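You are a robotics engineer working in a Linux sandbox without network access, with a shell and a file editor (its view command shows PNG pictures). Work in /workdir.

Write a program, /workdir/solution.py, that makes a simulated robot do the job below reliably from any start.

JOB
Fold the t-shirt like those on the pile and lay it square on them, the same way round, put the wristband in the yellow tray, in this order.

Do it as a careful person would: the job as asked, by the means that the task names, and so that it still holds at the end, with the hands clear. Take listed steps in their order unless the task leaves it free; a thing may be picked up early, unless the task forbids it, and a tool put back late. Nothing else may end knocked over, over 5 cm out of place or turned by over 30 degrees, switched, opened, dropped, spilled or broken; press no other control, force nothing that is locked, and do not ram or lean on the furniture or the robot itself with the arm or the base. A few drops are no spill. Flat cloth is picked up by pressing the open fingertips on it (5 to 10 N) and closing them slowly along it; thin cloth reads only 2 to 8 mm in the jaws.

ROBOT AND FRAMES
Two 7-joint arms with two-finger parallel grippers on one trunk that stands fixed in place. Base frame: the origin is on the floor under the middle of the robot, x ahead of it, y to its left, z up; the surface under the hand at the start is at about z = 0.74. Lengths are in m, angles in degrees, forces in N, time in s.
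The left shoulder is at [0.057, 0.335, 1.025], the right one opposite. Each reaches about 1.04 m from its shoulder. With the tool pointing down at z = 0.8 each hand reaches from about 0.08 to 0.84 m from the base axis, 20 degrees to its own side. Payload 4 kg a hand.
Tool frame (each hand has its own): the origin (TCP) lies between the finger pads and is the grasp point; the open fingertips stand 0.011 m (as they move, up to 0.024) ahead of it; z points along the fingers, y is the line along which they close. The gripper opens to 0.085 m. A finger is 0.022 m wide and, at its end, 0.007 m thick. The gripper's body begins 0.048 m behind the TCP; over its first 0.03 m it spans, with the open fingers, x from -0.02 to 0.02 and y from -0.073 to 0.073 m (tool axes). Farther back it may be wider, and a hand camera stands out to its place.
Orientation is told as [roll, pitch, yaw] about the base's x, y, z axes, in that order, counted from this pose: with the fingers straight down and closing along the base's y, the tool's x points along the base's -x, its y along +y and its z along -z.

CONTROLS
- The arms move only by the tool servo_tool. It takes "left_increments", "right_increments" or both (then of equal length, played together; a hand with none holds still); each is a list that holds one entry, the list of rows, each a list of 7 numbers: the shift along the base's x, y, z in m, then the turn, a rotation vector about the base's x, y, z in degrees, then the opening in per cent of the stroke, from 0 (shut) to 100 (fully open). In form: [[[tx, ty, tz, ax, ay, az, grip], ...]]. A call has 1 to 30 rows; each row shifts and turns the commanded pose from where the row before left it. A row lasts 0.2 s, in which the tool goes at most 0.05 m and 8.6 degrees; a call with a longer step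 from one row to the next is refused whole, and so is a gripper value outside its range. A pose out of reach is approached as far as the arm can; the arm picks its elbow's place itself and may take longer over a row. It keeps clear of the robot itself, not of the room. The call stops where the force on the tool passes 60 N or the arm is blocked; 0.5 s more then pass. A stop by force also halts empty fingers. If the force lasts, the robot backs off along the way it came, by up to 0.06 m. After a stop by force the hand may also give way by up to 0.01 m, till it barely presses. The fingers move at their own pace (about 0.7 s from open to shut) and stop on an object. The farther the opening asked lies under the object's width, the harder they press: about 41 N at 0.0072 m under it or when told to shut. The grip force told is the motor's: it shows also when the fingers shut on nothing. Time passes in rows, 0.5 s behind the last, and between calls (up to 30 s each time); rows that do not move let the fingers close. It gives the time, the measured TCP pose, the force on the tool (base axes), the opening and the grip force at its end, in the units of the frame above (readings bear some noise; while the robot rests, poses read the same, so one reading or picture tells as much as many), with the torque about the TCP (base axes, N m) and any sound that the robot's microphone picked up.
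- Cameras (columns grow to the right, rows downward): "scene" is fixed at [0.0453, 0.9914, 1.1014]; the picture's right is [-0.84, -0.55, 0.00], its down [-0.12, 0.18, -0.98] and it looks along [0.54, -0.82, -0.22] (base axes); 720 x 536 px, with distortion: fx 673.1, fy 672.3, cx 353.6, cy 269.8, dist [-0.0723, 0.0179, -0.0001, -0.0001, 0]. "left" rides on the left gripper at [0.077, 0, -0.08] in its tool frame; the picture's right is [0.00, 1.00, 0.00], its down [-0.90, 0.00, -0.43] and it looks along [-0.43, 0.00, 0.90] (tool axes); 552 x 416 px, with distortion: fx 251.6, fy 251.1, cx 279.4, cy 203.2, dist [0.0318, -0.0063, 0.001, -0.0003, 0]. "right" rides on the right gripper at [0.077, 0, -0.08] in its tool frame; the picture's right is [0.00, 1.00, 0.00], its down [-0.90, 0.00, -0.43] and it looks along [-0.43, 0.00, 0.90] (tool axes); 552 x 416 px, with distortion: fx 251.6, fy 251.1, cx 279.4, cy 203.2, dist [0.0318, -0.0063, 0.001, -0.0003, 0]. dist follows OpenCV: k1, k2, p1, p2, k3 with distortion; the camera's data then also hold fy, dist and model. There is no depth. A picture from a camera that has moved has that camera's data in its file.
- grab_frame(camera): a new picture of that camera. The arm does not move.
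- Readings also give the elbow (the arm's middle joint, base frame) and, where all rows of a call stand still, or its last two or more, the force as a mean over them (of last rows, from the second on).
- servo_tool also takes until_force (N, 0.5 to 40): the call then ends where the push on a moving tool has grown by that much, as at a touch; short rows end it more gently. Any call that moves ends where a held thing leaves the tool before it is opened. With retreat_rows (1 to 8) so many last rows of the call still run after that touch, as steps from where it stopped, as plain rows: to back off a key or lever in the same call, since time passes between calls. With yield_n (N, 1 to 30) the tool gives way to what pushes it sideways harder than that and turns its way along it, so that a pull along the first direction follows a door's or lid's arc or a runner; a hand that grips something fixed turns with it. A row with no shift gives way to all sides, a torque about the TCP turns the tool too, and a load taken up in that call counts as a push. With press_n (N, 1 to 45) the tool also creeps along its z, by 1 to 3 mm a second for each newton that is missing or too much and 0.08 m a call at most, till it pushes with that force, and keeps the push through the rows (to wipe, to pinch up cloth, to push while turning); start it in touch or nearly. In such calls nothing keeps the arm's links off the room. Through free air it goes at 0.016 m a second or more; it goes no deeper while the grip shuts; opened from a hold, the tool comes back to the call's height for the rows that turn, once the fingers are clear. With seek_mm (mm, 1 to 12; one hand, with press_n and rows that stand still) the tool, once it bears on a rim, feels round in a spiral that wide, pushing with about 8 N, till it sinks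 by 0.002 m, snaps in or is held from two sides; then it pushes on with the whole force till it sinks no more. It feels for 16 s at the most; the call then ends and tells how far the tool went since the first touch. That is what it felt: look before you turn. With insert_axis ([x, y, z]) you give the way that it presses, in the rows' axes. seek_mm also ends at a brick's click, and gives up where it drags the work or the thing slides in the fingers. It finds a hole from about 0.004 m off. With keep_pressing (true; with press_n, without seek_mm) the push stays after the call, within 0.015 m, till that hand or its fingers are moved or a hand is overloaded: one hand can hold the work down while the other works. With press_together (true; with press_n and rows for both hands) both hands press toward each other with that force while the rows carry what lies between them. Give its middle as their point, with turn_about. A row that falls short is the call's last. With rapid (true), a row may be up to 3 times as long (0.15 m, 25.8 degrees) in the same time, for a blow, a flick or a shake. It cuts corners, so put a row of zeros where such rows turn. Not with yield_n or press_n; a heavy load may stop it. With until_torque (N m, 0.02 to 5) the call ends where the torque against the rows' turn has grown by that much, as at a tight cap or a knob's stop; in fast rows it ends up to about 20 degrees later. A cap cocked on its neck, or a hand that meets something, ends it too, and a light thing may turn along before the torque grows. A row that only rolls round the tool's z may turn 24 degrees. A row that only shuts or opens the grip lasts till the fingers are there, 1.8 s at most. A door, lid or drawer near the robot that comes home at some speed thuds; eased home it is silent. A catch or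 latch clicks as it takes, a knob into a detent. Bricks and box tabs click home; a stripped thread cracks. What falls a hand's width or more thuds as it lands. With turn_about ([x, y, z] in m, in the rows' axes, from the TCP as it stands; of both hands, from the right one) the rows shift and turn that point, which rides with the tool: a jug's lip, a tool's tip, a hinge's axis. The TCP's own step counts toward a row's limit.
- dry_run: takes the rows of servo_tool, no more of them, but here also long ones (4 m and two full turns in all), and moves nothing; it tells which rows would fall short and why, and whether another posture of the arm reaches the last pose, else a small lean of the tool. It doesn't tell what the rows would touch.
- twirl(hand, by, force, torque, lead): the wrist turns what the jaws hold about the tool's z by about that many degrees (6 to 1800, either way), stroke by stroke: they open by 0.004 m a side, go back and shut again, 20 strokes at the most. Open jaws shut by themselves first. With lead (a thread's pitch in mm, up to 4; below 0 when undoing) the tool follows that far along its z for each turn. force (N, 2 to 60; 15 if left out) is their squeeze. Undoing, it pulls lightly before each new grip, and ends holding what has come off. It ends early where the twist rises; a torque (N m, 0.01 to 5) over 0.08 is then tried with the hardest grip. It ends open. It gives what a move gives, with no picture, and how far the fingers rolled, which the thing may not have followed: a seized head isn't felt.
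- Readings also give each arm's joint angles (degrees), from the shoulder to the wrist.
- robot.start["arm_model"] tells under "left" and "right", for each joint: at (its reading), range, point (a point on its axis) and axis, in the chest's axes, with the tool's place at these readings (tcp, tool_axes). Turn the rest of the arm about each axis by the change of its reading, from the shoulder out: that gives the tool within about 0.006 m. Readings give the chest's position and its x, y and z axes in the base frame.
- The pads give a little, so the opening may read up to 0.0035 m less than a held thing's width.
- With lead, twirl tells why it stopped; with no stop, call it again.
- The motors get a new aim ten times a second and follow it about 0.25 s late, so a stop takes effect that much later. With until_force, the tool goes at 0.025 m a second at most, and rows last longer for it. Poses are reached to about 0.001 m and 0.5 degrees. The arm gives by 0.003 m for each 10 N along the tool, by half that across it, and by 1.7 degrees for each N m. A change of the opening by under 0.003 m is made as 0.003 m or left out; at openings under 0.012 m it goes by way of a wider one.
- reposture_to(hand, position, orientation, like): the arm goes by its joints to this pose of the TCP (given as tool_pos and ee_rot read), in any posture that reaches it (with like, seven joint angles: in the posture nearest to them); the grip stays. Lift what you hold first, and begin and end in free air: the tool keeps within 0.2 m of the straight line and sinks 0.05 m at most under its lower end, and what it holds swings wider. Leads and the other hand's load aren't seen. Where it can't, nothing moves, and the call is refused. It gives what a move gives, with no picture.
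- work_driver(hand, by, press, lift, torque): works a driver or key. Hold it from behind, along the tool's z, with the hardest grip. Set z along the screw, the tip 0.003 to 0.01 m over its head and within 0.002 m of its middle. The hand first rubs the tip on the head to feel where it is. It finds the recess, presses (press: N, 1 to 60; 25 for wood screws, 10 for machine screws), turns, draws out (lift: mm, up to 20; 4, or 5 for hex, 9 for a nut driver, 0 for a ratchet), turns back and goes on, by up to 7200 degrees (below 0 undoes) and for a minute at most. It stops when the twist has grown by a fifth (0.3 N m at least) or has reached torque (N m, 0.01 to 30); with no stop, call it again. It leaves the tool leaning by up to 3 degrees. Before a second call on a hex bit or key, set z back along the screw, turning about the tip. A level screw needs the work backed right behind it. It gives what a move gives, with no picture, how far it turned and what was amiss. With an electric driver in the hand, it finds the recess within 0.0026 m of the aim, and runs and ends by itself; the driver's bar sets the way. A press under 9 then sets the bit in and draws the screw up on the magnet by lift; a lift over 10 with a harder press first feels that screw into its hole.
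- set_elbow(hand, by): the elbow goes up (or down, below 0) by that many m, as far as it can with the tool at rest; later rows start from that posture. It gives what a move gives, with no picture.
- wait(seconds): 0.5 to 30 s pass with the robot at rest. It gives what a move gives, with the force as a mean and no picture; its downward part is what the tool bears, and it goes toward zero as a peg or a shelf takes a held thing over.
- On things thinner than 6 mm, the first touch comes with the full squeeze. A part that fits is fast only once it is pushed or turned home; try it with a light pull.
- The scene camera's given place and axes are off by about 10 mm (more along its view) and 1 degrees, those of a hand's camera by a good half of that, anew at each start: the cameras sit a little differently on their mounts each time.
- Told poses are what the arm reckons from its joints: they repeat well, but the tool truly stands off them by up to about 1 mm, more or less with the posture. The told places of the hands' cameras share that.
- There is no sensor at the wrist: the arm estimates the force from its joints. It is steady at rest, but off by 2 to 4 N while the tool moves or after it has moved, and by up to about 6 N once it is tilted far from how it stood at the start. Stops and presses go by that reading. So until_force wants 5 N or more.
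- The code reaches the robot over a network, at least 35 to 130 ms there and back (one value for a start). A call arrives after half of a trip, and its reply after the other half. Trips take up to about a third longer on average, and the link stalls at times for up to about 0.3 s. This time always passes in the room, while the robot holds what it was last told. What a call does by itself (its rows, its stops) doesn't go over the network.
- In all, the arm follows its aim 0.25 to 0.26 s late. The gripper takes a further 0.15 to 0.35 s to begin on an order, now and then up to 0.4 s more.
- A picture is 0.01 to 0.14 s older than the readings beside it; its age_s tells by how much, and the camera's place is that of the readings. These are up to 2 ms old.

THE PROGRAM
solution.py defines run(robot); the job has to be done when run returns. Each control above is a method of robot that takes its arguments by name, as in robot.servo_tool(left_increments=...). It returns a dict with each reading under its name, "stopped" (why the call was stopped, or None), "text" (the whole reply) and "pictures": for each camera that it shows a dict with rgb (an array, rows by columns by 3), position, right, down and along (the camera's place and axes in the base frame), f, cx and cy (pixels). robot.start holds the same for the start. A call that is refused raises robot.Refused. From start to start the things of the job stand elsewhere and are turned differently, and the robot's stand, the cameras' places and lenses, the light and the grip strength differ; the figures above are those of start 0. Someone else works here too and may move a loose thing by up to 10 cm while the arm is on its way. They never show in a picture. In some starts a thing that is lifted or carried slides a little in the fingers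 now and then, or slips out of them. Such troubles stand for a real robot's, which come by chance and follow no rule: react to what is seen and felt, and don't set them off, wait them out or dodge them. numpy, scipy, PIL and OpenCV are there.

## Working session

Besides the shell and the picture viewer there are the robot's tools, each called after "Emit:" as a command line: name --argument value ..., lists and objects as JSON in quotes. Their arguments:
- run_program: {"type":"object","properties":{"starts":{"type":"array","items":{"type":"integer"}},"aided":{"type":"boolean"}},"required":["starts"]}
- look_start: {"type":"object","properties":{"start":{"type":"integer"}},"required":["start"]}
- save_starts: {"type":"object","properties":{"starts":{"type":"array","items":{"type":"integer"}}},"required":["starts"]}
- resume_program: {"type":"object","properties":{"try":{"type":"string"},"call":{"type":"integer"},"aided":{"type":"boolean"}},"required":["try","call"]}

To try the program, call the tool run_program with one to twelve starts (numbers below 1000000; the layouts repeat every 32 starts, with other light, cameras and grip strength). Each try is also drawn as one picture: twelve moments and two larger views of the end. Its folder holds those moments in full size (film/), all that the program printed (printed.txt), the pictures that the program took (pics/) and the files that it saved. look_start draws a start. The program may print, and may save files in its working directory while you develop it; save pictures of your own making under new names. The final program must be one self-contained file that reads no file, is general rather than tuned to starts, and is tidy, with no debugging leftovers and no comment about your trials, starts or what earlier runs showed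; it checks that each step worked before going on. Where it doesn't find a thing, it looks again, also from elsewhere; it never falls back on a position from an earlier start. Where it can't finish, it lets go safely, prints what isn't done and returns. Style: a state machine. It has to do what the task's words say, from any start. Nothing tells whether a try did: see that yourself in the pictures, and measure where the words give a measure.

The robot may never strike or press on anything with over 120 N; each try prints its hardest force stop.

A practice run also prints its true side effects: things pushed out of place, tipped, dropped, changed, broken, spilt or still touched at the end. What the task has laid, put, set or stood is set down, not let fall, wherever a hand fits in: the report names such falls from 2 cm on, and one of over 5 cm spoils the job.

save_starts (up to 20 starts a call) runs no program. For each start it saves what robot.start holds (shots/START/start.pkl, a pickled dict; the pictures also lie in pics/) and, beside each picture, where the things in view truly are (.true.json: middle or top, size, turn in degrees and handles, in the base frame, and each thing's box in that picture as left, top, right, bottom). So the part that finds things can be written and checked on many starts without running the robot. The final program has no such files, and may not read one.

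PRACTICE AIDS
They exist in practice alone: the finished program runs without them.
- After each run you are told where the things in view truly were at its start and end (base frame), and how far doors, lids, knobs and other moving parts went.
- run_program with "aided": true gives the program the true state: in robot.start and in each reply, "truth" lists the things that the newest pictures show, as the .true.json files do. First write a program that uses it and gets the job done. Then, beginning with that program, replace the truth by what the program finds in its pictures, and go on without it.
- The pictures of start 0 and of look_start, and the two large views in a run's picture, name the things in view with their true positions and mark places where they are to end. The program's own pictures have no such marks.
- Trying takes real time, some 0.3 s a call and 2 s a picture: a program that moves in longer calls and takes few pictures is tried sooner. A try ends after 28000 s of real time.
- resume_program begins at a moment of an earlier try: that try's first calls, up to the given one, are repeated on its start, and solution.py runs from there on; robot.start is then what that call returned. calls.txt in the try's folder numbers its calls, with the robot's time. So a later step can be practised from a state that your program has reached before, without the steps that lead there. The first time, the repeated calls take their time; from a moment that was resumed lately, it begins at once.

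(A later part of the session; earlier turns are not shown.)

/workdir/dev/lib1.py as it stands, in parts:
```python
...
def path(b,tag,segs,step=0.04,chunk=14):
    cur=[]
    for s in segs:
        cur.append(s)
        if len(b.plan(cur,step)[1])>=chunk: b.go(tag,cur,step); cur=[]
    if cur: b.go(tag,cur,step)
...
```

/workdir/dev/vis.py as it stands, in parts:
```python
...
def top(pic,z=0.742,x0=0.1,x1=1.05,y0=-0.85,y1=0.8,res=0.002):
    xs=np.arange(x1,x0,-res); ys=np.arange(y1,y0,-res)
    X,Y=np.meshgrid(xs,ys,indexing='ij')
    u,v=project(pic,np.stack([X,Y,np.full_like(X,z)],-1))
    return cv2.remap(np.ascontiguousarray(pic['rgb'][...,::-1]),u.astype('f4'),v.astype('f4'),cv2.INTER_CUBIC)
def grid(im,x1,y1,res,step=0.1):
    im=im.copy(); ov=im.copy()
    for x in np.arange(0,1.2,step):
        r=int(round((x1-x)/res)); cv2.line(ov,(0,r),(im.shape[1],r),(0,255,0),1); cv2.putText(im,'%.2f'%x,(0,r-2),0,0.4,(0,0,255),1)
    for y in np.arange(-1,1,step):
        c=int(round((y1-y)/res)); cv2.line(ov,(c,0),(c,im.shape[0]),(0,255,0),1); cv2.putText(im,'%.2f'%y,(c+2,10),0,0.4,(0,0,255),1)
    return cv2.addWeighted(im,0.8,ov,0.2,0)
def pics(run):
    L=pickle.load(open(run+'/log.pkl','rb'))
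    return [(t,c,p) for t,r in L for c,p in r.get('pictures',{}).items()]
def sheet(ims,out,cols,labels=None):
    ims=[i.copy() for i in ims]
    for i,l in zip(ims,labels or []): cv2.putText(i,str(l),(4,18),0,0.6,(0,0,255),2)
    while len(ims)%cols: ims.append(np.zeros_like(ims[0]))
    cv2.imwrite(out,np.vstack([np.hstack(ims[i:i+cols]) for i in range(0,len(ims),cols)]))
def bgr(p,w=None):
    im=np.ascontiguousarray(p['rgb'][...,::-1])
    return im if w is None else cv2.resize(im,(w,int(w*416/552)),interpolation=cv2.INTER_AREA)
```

View /workdir/view/m.png

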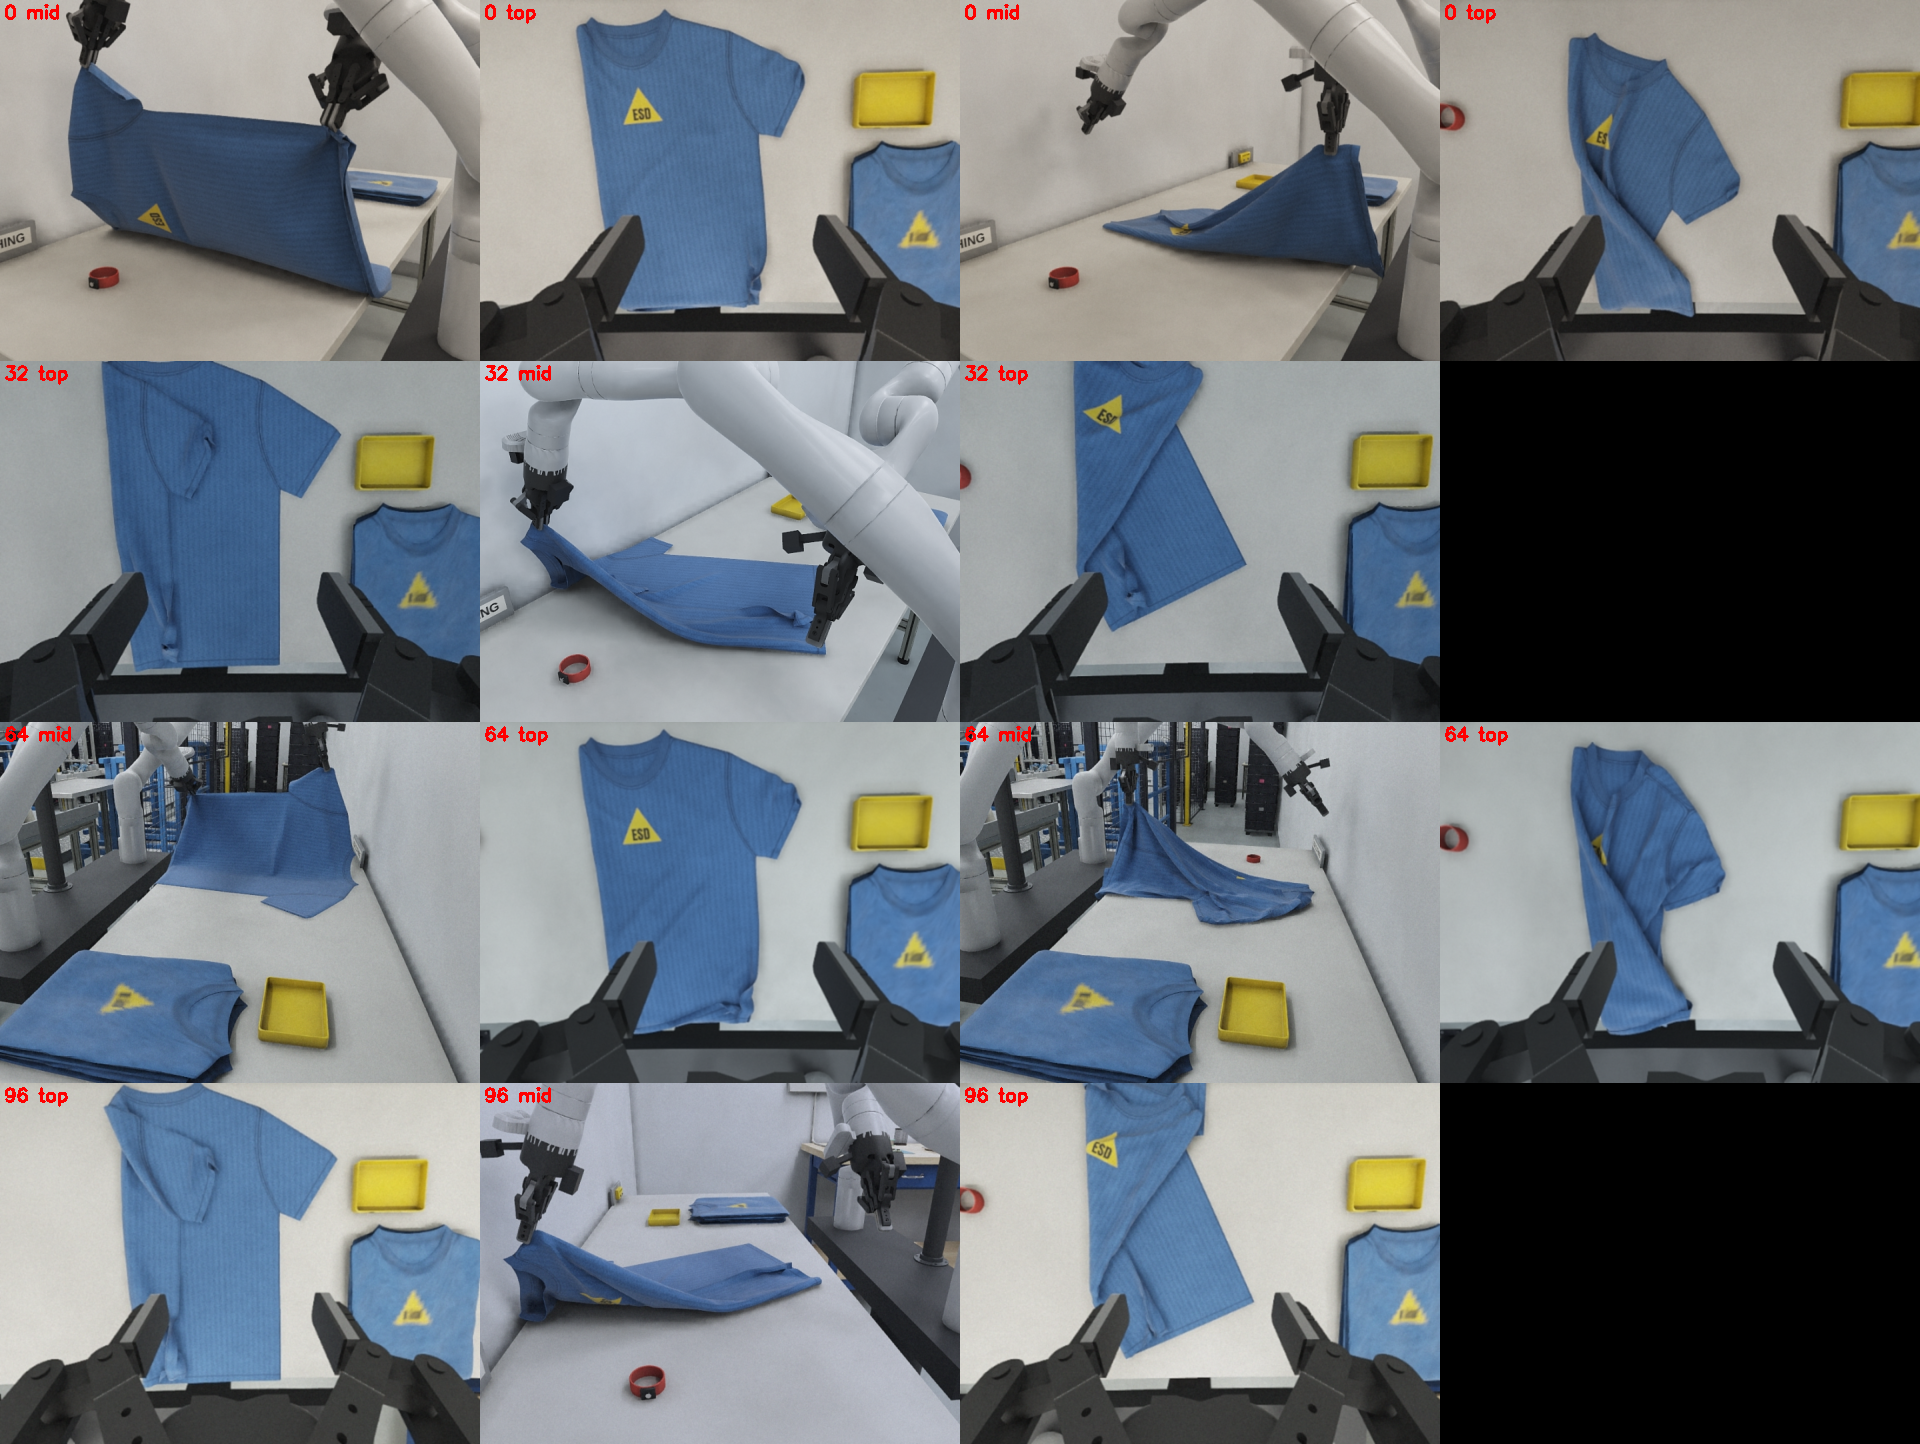

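```bash
cd /workdir; for s in 0 32 64 96; do grep -A2 -E '^(close)' runs/008_start$s/trace.txt | tail -2; done; python3 - <<'E'
import sys; sys.path.insert(0,'dev')
from vis import *
ims=[];lab=[]
for s in (0,64):
    P=pics(f'runs/008_start{s}')
    p=[x[2] for x in P if x[0]=='top' and x[1]=='right'][0]
    ims.append(grid(top(p,x0=0.15,x1=1.0,y0=-0.4,y1=0.35,res=0.0013),1.0,0.35,0.0013)); lab.append(s)
sheet(ims,'view/a.png',2,lab)
ims=[];lab=[]
for s,h in ((0,'left'),(0,'right'),(32,'right'),(32,'left')):
    P=[(t,p) for t,c,p in pics(f'runs/008_start{s}') if c==h and t in('on','closed')][2:4]
    for t,p in P: ims.append(bgr(p)[40:367,110:440]); lab.append(f'{s} {h} {t}')
sheet(ims,'view/b.png',4,lab)
a=cv2.imread('view/a.png'); b=cv2.imread('view/b.png'); b=cv2.resize(b,(a.shape[1],b.shape[0]*a.shape[1]//b.shape[1]))
cv2.imwrite('view/m.png',np.vstack([a,b]))
E
```

```text
    l [ 0.879 -0.038  0.747] err [ 0.5 -0.1  0.1] 0.3 F [-0.4, -1.2, 0.4] o 0.0 30.9 [ 29  74  -1  43  35  26 -48]
    r [ 0.263 -0.037  0.742] err [0.4 0.6 2.3] 0.2 F [2.4, -0.3, 8.6] o 0.0041 15.0 [ 46  36 -13 123  21  22 -76]
    l [0.869 0.12  0.746] err [ 0.5 -0.8  1.3] 0.1 F [0.8, 1.2, 3.1] o 0.0044 8.1 [ 18  74   8  32  -3  52 -11]
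    r [0.268 0.121 0.741] err [-0.2  0.1  0.5] 0.3 F [0.0, 0.0, -1.3] o 0.0 21.6 [ 54  47 -18  95  21  41 -82]
    l [ 0.879 -0.038  0.749] err [ 0.7 -0.6  1.6] 0.3 F [0.6, -4.5, 1.8] o 0.0 1.0 [ 32  74   8  43  21  25 -40]
    r [ 0.264 -0.039  0.743] err [ 0.6 -1.1  3. ] 0.4 F [0.3, -4.3, 11.2] o 0.004 12.2 [ 45  36 -13 123  20  23 -75]
    l [0.868 0.121 0.746] err [-0.2  0.2  1.2] 0.3 F [-0.6, 2.0, 1.8] o 0.002 39.9 [ 17  74   4  33   1  51 -13]
    r [0.267 0.121 0.741] err [-0.6 -0.   0.3] 0.2 F [1.4, -1.9, 1.1] o 0.0 29.9 [ 58  46 -12  96  13  39 -76]
```

View /workdir/view/m.png

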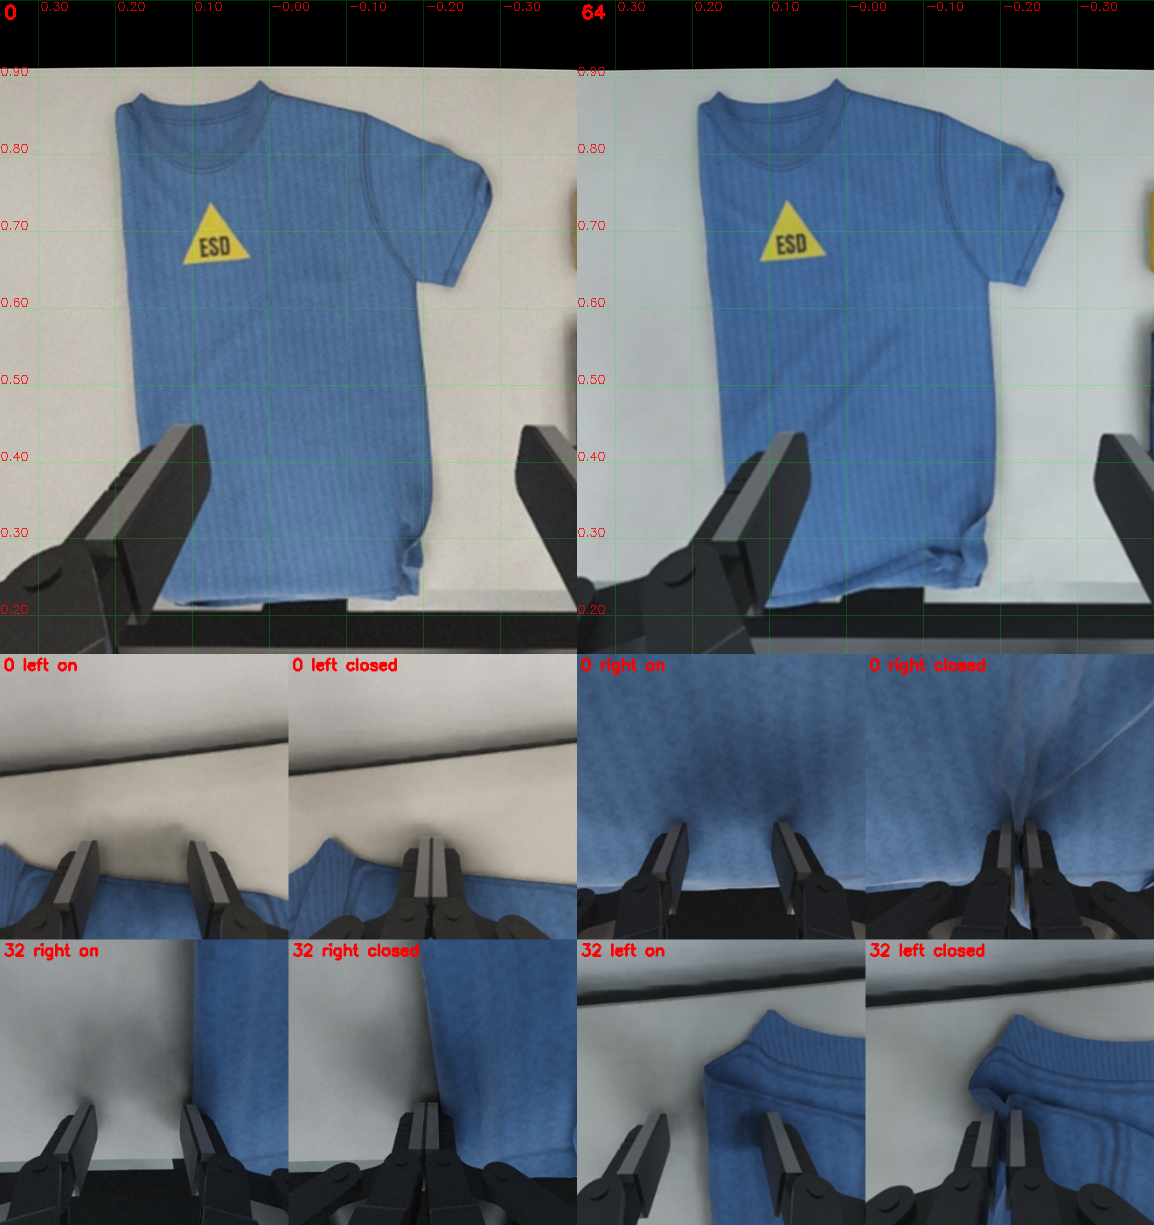

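```bash
cd /workdir && cat dev/lib1.py && cat dev/exp3.py
```

```text
import math, time, pickle, os
import numpy as np, cv2
from scipy.spatial.transform import Rotation as Rot
HANDS=('left','right')
DOWN = np.diag([-1.0, 1.0, -1.0])
TIP=0.0245
TABLE=0.74
SH={'left':np.array([0.057,0.335,1.025]),'right':np.array([0.057,-0.335,1.025])}
def rpy(r=0,p=0,y=0):
    return Rot.from_euler('xyz',[r,p,y],degrees=True).as_matrix()@DOWN
def aim(az,tilt=0.0,roll=0.0,spin=0.0):
    """camera on the side of azimuth az; fingers lean toward az by tilt; roll leans them to the left of az"""
    return Rot.from_euler('ZYX',[az,-tilt,roll],degrees=True).as_matrix()@np.diag([1.0,-1.0,-1.0])@Rot.from_euler('z',spin,degrees=True).as_matrix()
def azim(h,p): return math.degrees(math.atan2(p[1]-SH[h][1],p[0]-SH[h][0]))
def wrist(h,p,R): return np.linalg.norm(np.array(p)-R[:,2]*(TIP+0.309)-SH[h])
def need_tilt(h,p,az=None,lo=0.30,hi=0.705):
    az=azim(h,p) if az is None else az
    for t in sorted(range(-60,100),key=abs):
        if lo<=wrist(h,p,aim(az,t))<=hi: return t
    return min(range(100),key=lambda t:wrist(h,p,aim(az,t)))
def low(R): return 0.011*abs(R[2,0])
class B:
    def __init__(s,robot):
        s.r=robot; s.last=dict(robot.start); s.log=[]; s.t0=time.time(); s.f=open('trace.txt','w')
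        s.grip={h:min(100,s.last[h+'_opening']/0.085*100) for h in HANDS}
        s.cmd={}; s.sync(); s.truth={}; s.keep(robot.start)
    def say(s,*a): print(*a,file=s.f,flush=True)
    def keep(s,r):
        for t in r.get('truth',[]) if isinstance(r.get('truth'),list) else (r.get('truth') or {}).get('things',[]):
            s.truth[t['name']+('_top' if 'top' in t else '')]=t
    def meas(s,h):
        R=rpy(*s.last[h+'_ee_rot']); return np.array(s.last[h+'_tool_pos'])+TIP*R[:,2],R
    def sync(s,hands=HANDS):
        for h in hands: s.cmd[h]=s.meas(h)
    def tip(s,h): return s.cmd[h][0].copy()
    def rot(s,h): return s.cmd[h][1].copy()
    def note(s,tag,r):
        s.last.update(r); s.keep(r)
        s.say(tag,'t=%.1f wall=%.0f'%(r.get('time_s',-1),time.time()-s.t0),r.get('stopped') or '', ' | '.join(l for l in r['text'].split('\n') if ':' not in l[:34] and 'joints allow' not in l))
        for h in HANDS:
            p,R=s.meas(h)
            s.say('   ',h[0],np.round(p,3),'err',np.round((p-s.cmd[h][0])*1000,1),'%.1f'%np.degrees(Rot.from_matrix(R@s.cmd[h][1].T).magnitude()),'F',r[h+'_force'],'o',r[h+'_opening'],r[h+'_finger_force'],np.round(r.get(h+'_joint angles')).astype(int))
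        s.log.append((tag,r))
    def plan(s,segs,step=0.045):
        cur=dict(s.cmd); grip=dict(s.grip); rows={h:[] for h in HANDS}; poses=[]
        for seg in segs:
            goal={}
            for h in HANDS:
                p,R=cur[h]; q,Q,g=(tuple(seg.get(h) or ())+(None,)*3)[:3]
                q=p if q is None else np.array(q,float); Q=R if Q is None else Q; g=grip[h] if g is None else g
                goal[h]=(q,Rot.from_matrix(Q@R.T).as_rotvec(),g)
            n=max([seg.get('n',1)]+[math.ceil(np.linalg.norm(goal[h][0]-cur[h][0])/seg.get('step',step)-1e-9) for h in HANDS])
            while True:
                P=[]; Rw={h:[] for h in HANDS}; prev=dict(cur); ok=True
                for i in range(1,n+1):
                    now={}; gs={}
                    for h in HANDS:
                        q,rv,g=goal[h]; p0,R0=cur[h]; p,R=prev[h]
                        pn=p0+(q-p0)*i/n; Rn=Rot.from_rotvec(rv*i/n).as_matrix()@R0
                        if h in seg:
                            z=lean(h,pn,Rn[:,2],0.27,0.72); ax=np.cross(Rn[:,2],z)
                            if np.linalg.norm(ax)>1e-6: Rn=Rot.from_rotvec(unit(ax)*math.asin(np.linalg.norm(ax))).as_matrix()@Rn
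                        gs[h]=grip[h]+(g-grip[h])*i/n
                        d=(pn-TIP*Rn[:,2])-(p-TIP*R[:,2]); t=Rot.from_matrix(Rn@R.T).as_rotvec(degrees=True)
                        ok&=np.linalg.norm(d)<0.0495 and np.linalg.norm(t)<8.55
                        Rw[h].append([float(v) for v in (*d,*t,min(100,max(0,gs[h])))]); now[h]=(pn,Rn)
                    P.append((now,gs)); prev=now
                if ok or n>60: break
                n+=1
            for h in HANDS: rows[h]+=Rw[h]
            poses+=P; cur,grip=dict(P[-1][0]),dict(P[-1][1])
        return rows,poses
    def go(s,tag,segs,step=0.045,**kw):
        rows,poses=s.plan(segs,step)
        used=[h for h in HANDS if any(h in g for g in segs)]
        for i in range(0,len(poses),30):
            r=s.r.servo_tool(**{h+'_increments':[rows[h][i:i+30]] for h in used},**kw)
            s.cmd,s.grip=[dict(x) for x in poses[min(i+30,len(poses))-1]]
            s.note(tag,r)
            if r['stopped'] or 'out of reach' in r['text']: s.sync(used); break
        return r
    def dry(s,tag,segs):
        rows,_=s.plan(segs); used=[h for h in HANDS if any(h in g for g in segs)]
        r=s.r.dry_run(**{h+'_increments':[rows[h][:30]] for h in used}); s.say('dry',tag,r['text']); return r
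    def pic(s,*cams,tag=''):
        for c in cams:
            r=s.r.grab_frame(camera=c); s.keep(r); s.log.append((tag,r))
        return r
    def unwind(s):
        """turn both cameras to the outer side"""
        segs=[]; tgt={}
        for h in HANDS:
            q7=s.last[h+'_joint angles'][6]; sg=1 if h=='left' else -1
            R=s.rot(h); az=math.degrees(math.atan2(R[1,0],R[0,0]))
            free=az+sg*q7   # camera azimuth at joint 7 = 0
            d=(0-az+180)%360-180
            d=min((d,d-360,d+360),key=lambda v:abs(v-sg*q7))
            tgt[h]=(az,d)
        for k in (0.5,1.0):
            segs.append({h:(None,aim(tgt[h][0]+k*tgt[h][1])) for h in HANDS})
        return s.go('unwind',segs)
    def save(s):
        pickle.dump(s.log,open('log.pkl','wb'))
def frame(t):
    c=np.array(t['own_corners']); o=(c[0]+c[1])/2; u=np.array(t['neck'])-o; u[2]=0; u/=np.linalg.norm(u); v=np.array([-u[1],u[0],0]); o[2]=TABLE
    return (lambda a,b,z=0: o+a*u+b*v+np.array([0,0,z])), math.degrees(math.atan2(u[1],u[0]))
def start_no(): return int(os.getcwd().split('start')[-1].split('_')[0])
def pct(o): return o/0.085*100
def near_tilt(h,p,az):
    s=1 if h=='right' else -1
    for t in sorted(range(-30,70),key=lambda t:abs(t)):
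        R=aim(az,t); w=np.array(p)-R[:,2]*(TIP+0.309)
        if 0.29<=wrist(h,p,R)<=0.705 and s*w[1]<=0.15: return t
    return 55
def unit(v): v=np.array(v,float); return v/np.linalg.norm(v)
def hold(z,x):
    z=unit(z); x=unit(np.array(x,float)-z*np.dot(x,z)); return np.column_stack([x,np.cross(z,x),z])
def lean(h,p,z0,lo=0.29,hi=0.705):
    """finger direction nearest to z0 that keeps the wrist within reach"""
    d=np.array(p)-SH[h]; D=np.linalg.norm(d); d/=D; L=TIP+0.309; z0=unit(z0)
    a=math.acos(np.clip(d@z0,-1,1))
    ang=lambda w: math.acos(np.clip((D*D+L*L-w*w)/(2*D*L),-1,1))
    a2=min(max(a,ang(lo)),ang(hi))
    return d*math.cos(a2)+unit(z0-d*(d@z0))*math.sin(a2)
def pinch(b,P,o=0.045,pre=0.0032,shift=None,via=0.06,n=5,top=0.003):
    """P: hand->(point on table, R)"""
    Q={h:(p+[0,0,top-pre+low(R)],R,pct(o)) for h,(p,R) in P.items()}
    b.go('to',[{h:(q[0]+[0,0,via],q[1],q[2]) for h,q in Q.items()},{h:(q[0]+[0,0,0.014],) for h,q in Q.items()}])
    b.go('down',[{**Q,'n':2}])
    b.pic(*P,tag='on')
    b.go('close',[{**{h:(q[0]+(shift or {}).get(h,0),None,0) for h,q in Q.items()},'n':n},{**{h:(None,) for h in P},'n':1}])
    b.pic(*P,tag='closed')
def path(b,tag,segs,step=0.04,chunk=14):
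    cur=[]
    for s in segs:
        cur.append(s)
        if len(b.plan(cur,step)[1])>=chunk: b.go(tag,cur,step); cur=[]
    if cur: b.go(tag,cur,step)
def look(b,y,tag='top'):
    b.go('look',[{h:(b.tip(h)+[0,0,0.05],) for h in HANDS},{'left':([0.55,y+0.13,1.12],aim(0,20),100),'right':([0.55,y-0.13,1.12],aim(0,20),100)}])
    b.pic('left','right','scene',tag=tag)
VAR=[dict(k='Y',f=0.22,zn=0.30,on=0.15,of=0.17),dict(k='X',f=0.22,on=0.14),dict(k='Y',f=0.22,zn=0.25,on=0.20,of=0.22),dict(k='X',f=0.22,on=0.12)]
Z=np.array([0,0,1.0])
def farR(p,x=(1,0,0)): return hold(lean('left',p,[0.15,0,-1]),x)
def nearR(p): return aim(85,near_tilt('right',p,85))
def both(pn,pf): return {'right':(pn,nearR(pn)),'left':(pf,farR(pf))}
def lerp(a,c,n): return [(a[0]+(c[0]-a[0])*i/n,a[1]+(c[1]-a[1])*i/n) for i in range(1,n+1)]
def release(b,d=(0,0,0)):
    b.pic('left','right',tag='end')
    b.go('rel',[{h:(None,None,pct(0.035)) for h in HANDS},{h:(b.tip(h)+np.array(d),) for h in HANDS},{h:(b.tip(h)+np.array(d)+[0,0,0.06],) for h in HANDS}])
    b.pic('left','right',tag='rel')
def grab_left(b,W):
    pn,pf=W(0.045,0.236),W(0.533,0.372+0.003-0.0225)
    pinch(b,{'right':(pn,nearR(pn)),'left':(pf,aim(0,need_tilt('left',pf,0)))},shift={'left':np.array([0,-0.0225,0])})
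    return b.tip('right'),b.tip('left')
def P(x,y,z): return np.array([x,y,TABLE+z])
def run(robot):
    b=B(robot); V=VAR[start_no()//32]; b.say(V,time.time())
    W,yaw=frame(b.truth['blue antistatic t-shirt']); f=V['f']; hem=W(0,0)[0]
    b.unwind()
    try:
        a=grab_left(b,W); xn,xf=a[0][0],a[1][0]
        if V['k']=='Y':
            Wn,Wf=0.379,0.473; zn=V['zn']
            t=(P(xn,f+V['on'],zn),P(xf,f+V['of'],zn+0.094))
            path(b,'lift',[both(*q) for q in lerp(a,t,5)]); b.pic('left','right','scene',tag='mid')
            m=(P(xn,f-(Wn-zn)-0.03,zn),P(xf,f-(Wn-zn)-0.03,zn+0.094))
            e=(P(xn,f-Wn+0.012,0.012),P(xf,f-Wf+0.012,0.012))
            m2=(e[0]+[0,0.01,0.03],P(xf,f-Wn+0.022,0.136))
            path(b,'over',[both(*q) for q in lerp(t,m,3)+lerp(m,m2,5)+lerp(m2,e,2)])
            release(b); look(b,f-0.2)
            y2=f-0.28
            pn,pf=P(hem+0.03,y2,0),P(hem+0.645,y2,0)
            Rn=aim(0,need_tilt('right',pn,0)); Rf=aim(-8,need_tilt('left',pf,-8))
            pinch(b,{'right':(pn,Rn),'left':(pf,Rf)},shift={h:np.array([0,0.0225,0]) for h in HANDS})
            def two(y,z,spin=0):
                pn,pf=P(hem+0.03,y,z),P(hem+0.645,y,z)
                return {'right':(pn,hold(lean('right',pn,[0,0.5*spin/60,-1]),[1,0,0])),'left':(pf,hold(lean('left',pf,Rf[:,2]),[1,0,0])@Rot.from_euler('z',-spin,degrees=True).as_matrix())}
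            path(b,'lift2',[two(y2+0.02+0.23*k,0.24*k) for k in (0.33,0.66,1)]); b.pic('left','right','scene',tag='mid')
            path(b,'lay2',[two(y2+0.25-0.235*k,0.24-0.222*k,0) for k in (0.25,0.5,0.75,1)])
            release(b,(0,-0.02,0)); look(b,f-0.14)
        else:
            def arc(k):
                c,s_=math.cos(math.pi*k),math.sin(math.pi*k)
                return both(W(0.045,0.138+0.098*c,0.012*k+0.07*s_+0.005),W(0.533,0.138+0.192*c,0.012*k+0.15*s_+0.003))
            path(b,'arc',[arc(k/8) for k in range(1,9)])
            release(b,(0,-0.03,0)); look(b,0.0)
            pn,pf=W(0.035,0.143+0.003-0.0225),W(0.635,0.143+0.003-0.0225)
            Rn=aim(0,need_tilt('right',pn,0)); Rf=aim(-5,need_tilt('left',pf,-5))
            pinch(b,{'right':(pn,Rn),'left':(pf,Rf)},shift={h:np.array([0,-0.0225,0]) for h in HANDS},top=0.004)
            def two(y,z):
                pn,pf=P(hem+0.035,y,z),P(hem+0.635,y,z)
                return {'right':(pn,hold(lean('right',pn,[0,max(0,y-0.1)*3.5,-1]),[1,0,0])),'left':(pf,hold(lean('left',pf,Rf[:,2]),[1,0,0]))}
            y0=b.tip('right')[1]; y1=f+V['on']
            path(b,'lift2',[two(y0+(y1-y0)*k,0.2*k) for k in (0.33,0.66,1)]); b.pic('left','right','scene',tag='mid')
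            path(b,'lay2',[two(f+0.04,0.24),two(f-0.03,0.24)]+[two(f-0.03-0.225*k,0.24-0.222*k) for k in (0.25,0.5,0.75,1)])
            release(b,(0,-0.02,0)); look(b,f-0.14)
    finally:
        b.say(time.time()); b.save()
```

```bash
cd /workdir && cat dev/fake.py dev/vis.py dev/mont.py; ls runs view shots/0 shots/0/pics; cat shots/0/pics/*scene.true.json | head -c 3000
```

```text
"""kinematic stand-in to catch slips in the code and reach limits before a run"""
import pickle,json,sys,os,runpy,numpy as np
from scipy.spatial.transform import Rotation as Rot
DOWN=np.diag([-1.,1,-1])
class Fake:
    class Refused(Exception): pass
    def __init__(s,n):
        s.start=pickle.load(open(f'/workdir/shots/{n%32}/start.pkl','rb'))
        T={}
        for c in('left','right','scene'):
            for t in json.load(open(f'/workdir/shots/{n%32}/pics/000_{c}.true.json'))['things']: T[t['name'],'top' in t,round(t.get('centre',[0,0,0])[2],2)]=t
        s.start['truth']=list(T.values()); s.st=dict(s.start); s.st['pictures']={}; s.t=0
        s.P={h:(np.array(s.st[h+'_tool_pos']),Rot.from_euler('xyz',s.st[h+'_ee_rot'],degrees=True).as_matrix()@DOWN) for h in('left','right')}
    def servo_tool(s,left_increments=None,right_increments=None,**kw):
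        for h,r in(('left',left_increments),('right',right_increments)):
            if not r: continue
            p,R=s.P[h]; assert len(r[0])<=30; ws=[]
            for w in r[0]:
                assert np.linalg.norm(w[:3])<=0.05 and np.linalg.norm(w[3:6])<=8.6 and -1e-9<=w[6]<=100,w
                p=p+w[:3]; R=Rot.from_rotvec(w[3:6],degrees=True).as_matrix()@R
                ws.append(np.linalg.norm(p-0.309*R[:,2]-[0.057,0.335 if h=='left' else -0.335,1.025]))
            if min(ws)<0.255 or max(ws)>0.728: print('REACH',h,round(s.t,1),round(min(ws),3),round(max(ws),3))
            s.P[h]=p,R; s.st[h+'_tool_pos']=list(p); s.st[h+'_ee_rot']=list(Rot.from_matrix(R@DOWN).as_euler('xyz',degrees=True)); s.st[h+'_opening']=max(0.004,w[6]*0.00085); n=len(r[0])
        s.t+=n*0.2+0.6; s.st['time_s']=s.t; s.st['text']=''
        return dict(s.st)
    def grab_frame(s,camera): return dict(s.st)
for n in map(int,sys.argv[1:]):
    os.makedirs(f'/tmp/fake_start{n}',exist_ok=True); os.chdir(f'/tmp/fake_start{n}')
    F=Fake(n); runpy.run_path('/workdir/solution.py')['run'](F); print(n,'sim time',round(F.t))
import numpy as np, cv2, pickle
def project(pic,P):
    d=np.asarray(P,float)-pic['position']
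    z=d@pic['along']; x=d@pic['right']/z; y=d@pic['down']/z
    k1,k2,p1,p2,k3=pic['dist']; r2=x*x+y*y; g=1+r2*(k1+r2*(k2+r2*k3))
    u=pic['f']*(x*g+2*p1*x*y+p2*(r2+2*x*x))+pic['cx']; v=pic['fy']*(y*g+p1*(r2+2*y*y)+2*p2*x*y)+pic['cy']
    bad=(z<0.02)|(r2>3)
    return np.where(bad,-1e4,u),np.where(bad,-1e4,v)
def top(pic,z=0.742,x0=0.1,x1=1.05,y0=-0.85,y1=0.8,res=0.002):
    xs=np.arange(x1,x0,-res); ys=np.arange(y1,y0,-res)
    X,Y=np.meshgrid(xs,ys,indexing='ij')
    u,v=project(pic,np.stack([X,Y,np.full_like(X,z)],-1))
    return cv2.remap(np.ascontiguousarray(pic['rgb'][...,::-1]),u.astype('f4'),v.astype('f4'),cv2.INTER_CUBIC)
def grid(im,x1,y1,res,step=0.1):
    im=im.copy(); ov=im.copy()
    for x in np.arange(0,1.2,step):
        r=int(round((x1-x)/res)); cv2.line(ov,(0,r),(im.shape[1],r),(0,255,0),1); cv2.putText(im,'%.2f'%x,(0,r-2),0,0.4,(0,0,255),1)
    for y in np.arange(-1,1,step):
        c=int(round((y1-y)/res)); cv2.line(ov,(c,0),(c,im.shape[0]),(0,255,0),1); cv2.putText(im,'%.2f'%y,(c+2,10),0,0.4,(0,0,255),1)
    return cv2.addWeighted(im,0.8,ov,0.2,0)
def pics(run):
    L=pickle.load(open(run+'/log.pkl','rb'))
    return [(t,c,p) for t,r in L for c,p in r.get('pictures',{}).items()]
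def sheet(ims,out,cols,labels=None):
    ims=[i.copy() for i in ims]
    for i,l in zip(ims,labels or []): cv2.putText(i,str(l),(4,18),0,0.6,(0,0,255),2)
    while len(ims)%cols: ims.append(np.zeros_like(ims[0]))
    cv2.imwrite(out,np.vstack([np.hstack(ims[i:i+cols]) for i in range(0,len(ims),cols)]))
def bgr(p,w=None):
    im=np.ascontiguousarray(p['rgb'][...,::-1])
    return im if w is None else cv2.resize(im,(w,int(w*416/552)),interpolation=cv2.INTER_AREA)
import sys,cv2,numpy as np,glob
def mont(files,out,cols=3,w=552):
    ims=[]
    for f in files:
        im=cv2.imread(f); h=int(w*416/552)
        im=cv2.resize(im,(w,h),interpolation=cv2.INTER_AREA)
        cv2.putText(im,f.split('/')[-1][:-4],(4,16),0,0.55,(0,0,255),2)
        ims.append(im)
    while len(ims)%cols: ims.append(np.zeros_like(ims[0]))
    cv2.imwrite(out,np.vstack([np.hstack(ims[i:i+cols]) for i in range(0,len(ims),cols)]))
if __name__=='__main__':
    mont(sys.argv[4:],sys.argv[1],int(sys.argv[2]),int(sys.argv[3]))
runs:
002_start1
004_start0
006_start13
006_start25
006_start6
006_start8
007_start0
007_start128
007_start160
007_start192
007_start224
007_start256
007_start288
007_start32
007_start320
007_start352
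007_start64
007_start96
008_start0
008_start32
008_start64
008_start96

shots/0:
pics
start.pkl

shots/0/pics:
000_left.json
000_left.png
000_left.true.json
000_right.json
000_right.png
000_right.true.json
000_scene.json
000_scene.png
000_scene.true.json

view:
a.png
b.png
m.png
starts0.png
starts1.png
starts2.png
starts3.png
{"time_s": 0.0, "things": [{"name": "blue antistatic t-shirt", "centre": [0.6, 0.02, 0.742], "corners": [[0.773, 0.392, 0.742], [0.233, 0.269, 0.741], [0.233, -0.229, 0.742], [0.773, -0.352, 0.742]], "top_z": 0.746, "own_corners": [[0.233, -0.229, 0.742], [0.233, 0.269, 0.741], [0.783, 0.382, 0.742], [0.782, -0.342, 0.741]], "lies_open": 1.0, "neck": [0.913, 0.02, 0.742], "box": [144, 279, 631, 444]}, {"name": "wristband", "centre": [0.669, 0.464, 0.75], "size": [0.054, 0.058, 0.02], "yaw": -173.0, "tilt": 0, "foot_top_z": [0.74, 0.76], "box": [133, 395, 179, 431]}, {"name": "yellow tray", "top": [0.695, -0.46, 0.744], "size": [0.138, 0.098], "yaw": -90.0}, {"name": "folded blue t-shirt", "centre": [0.427, -0.516, 0.769], "size": [0.286, 0.372, 0.02], "yaw": -89.0, "tilt": 0, "foot_top_z": [0.76, 0.779], "box": [480, 254, 657, 298]}, {"name": "yellow tray", "centre": [0.695, -0.46, 0.752], "size": [0.15, 0.11, 0.024], "yaw": -90.0, "tilt": 0, "foot_top_z": [0.74, 0.764], "box": [414, 259, 480, 284]}]}
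```

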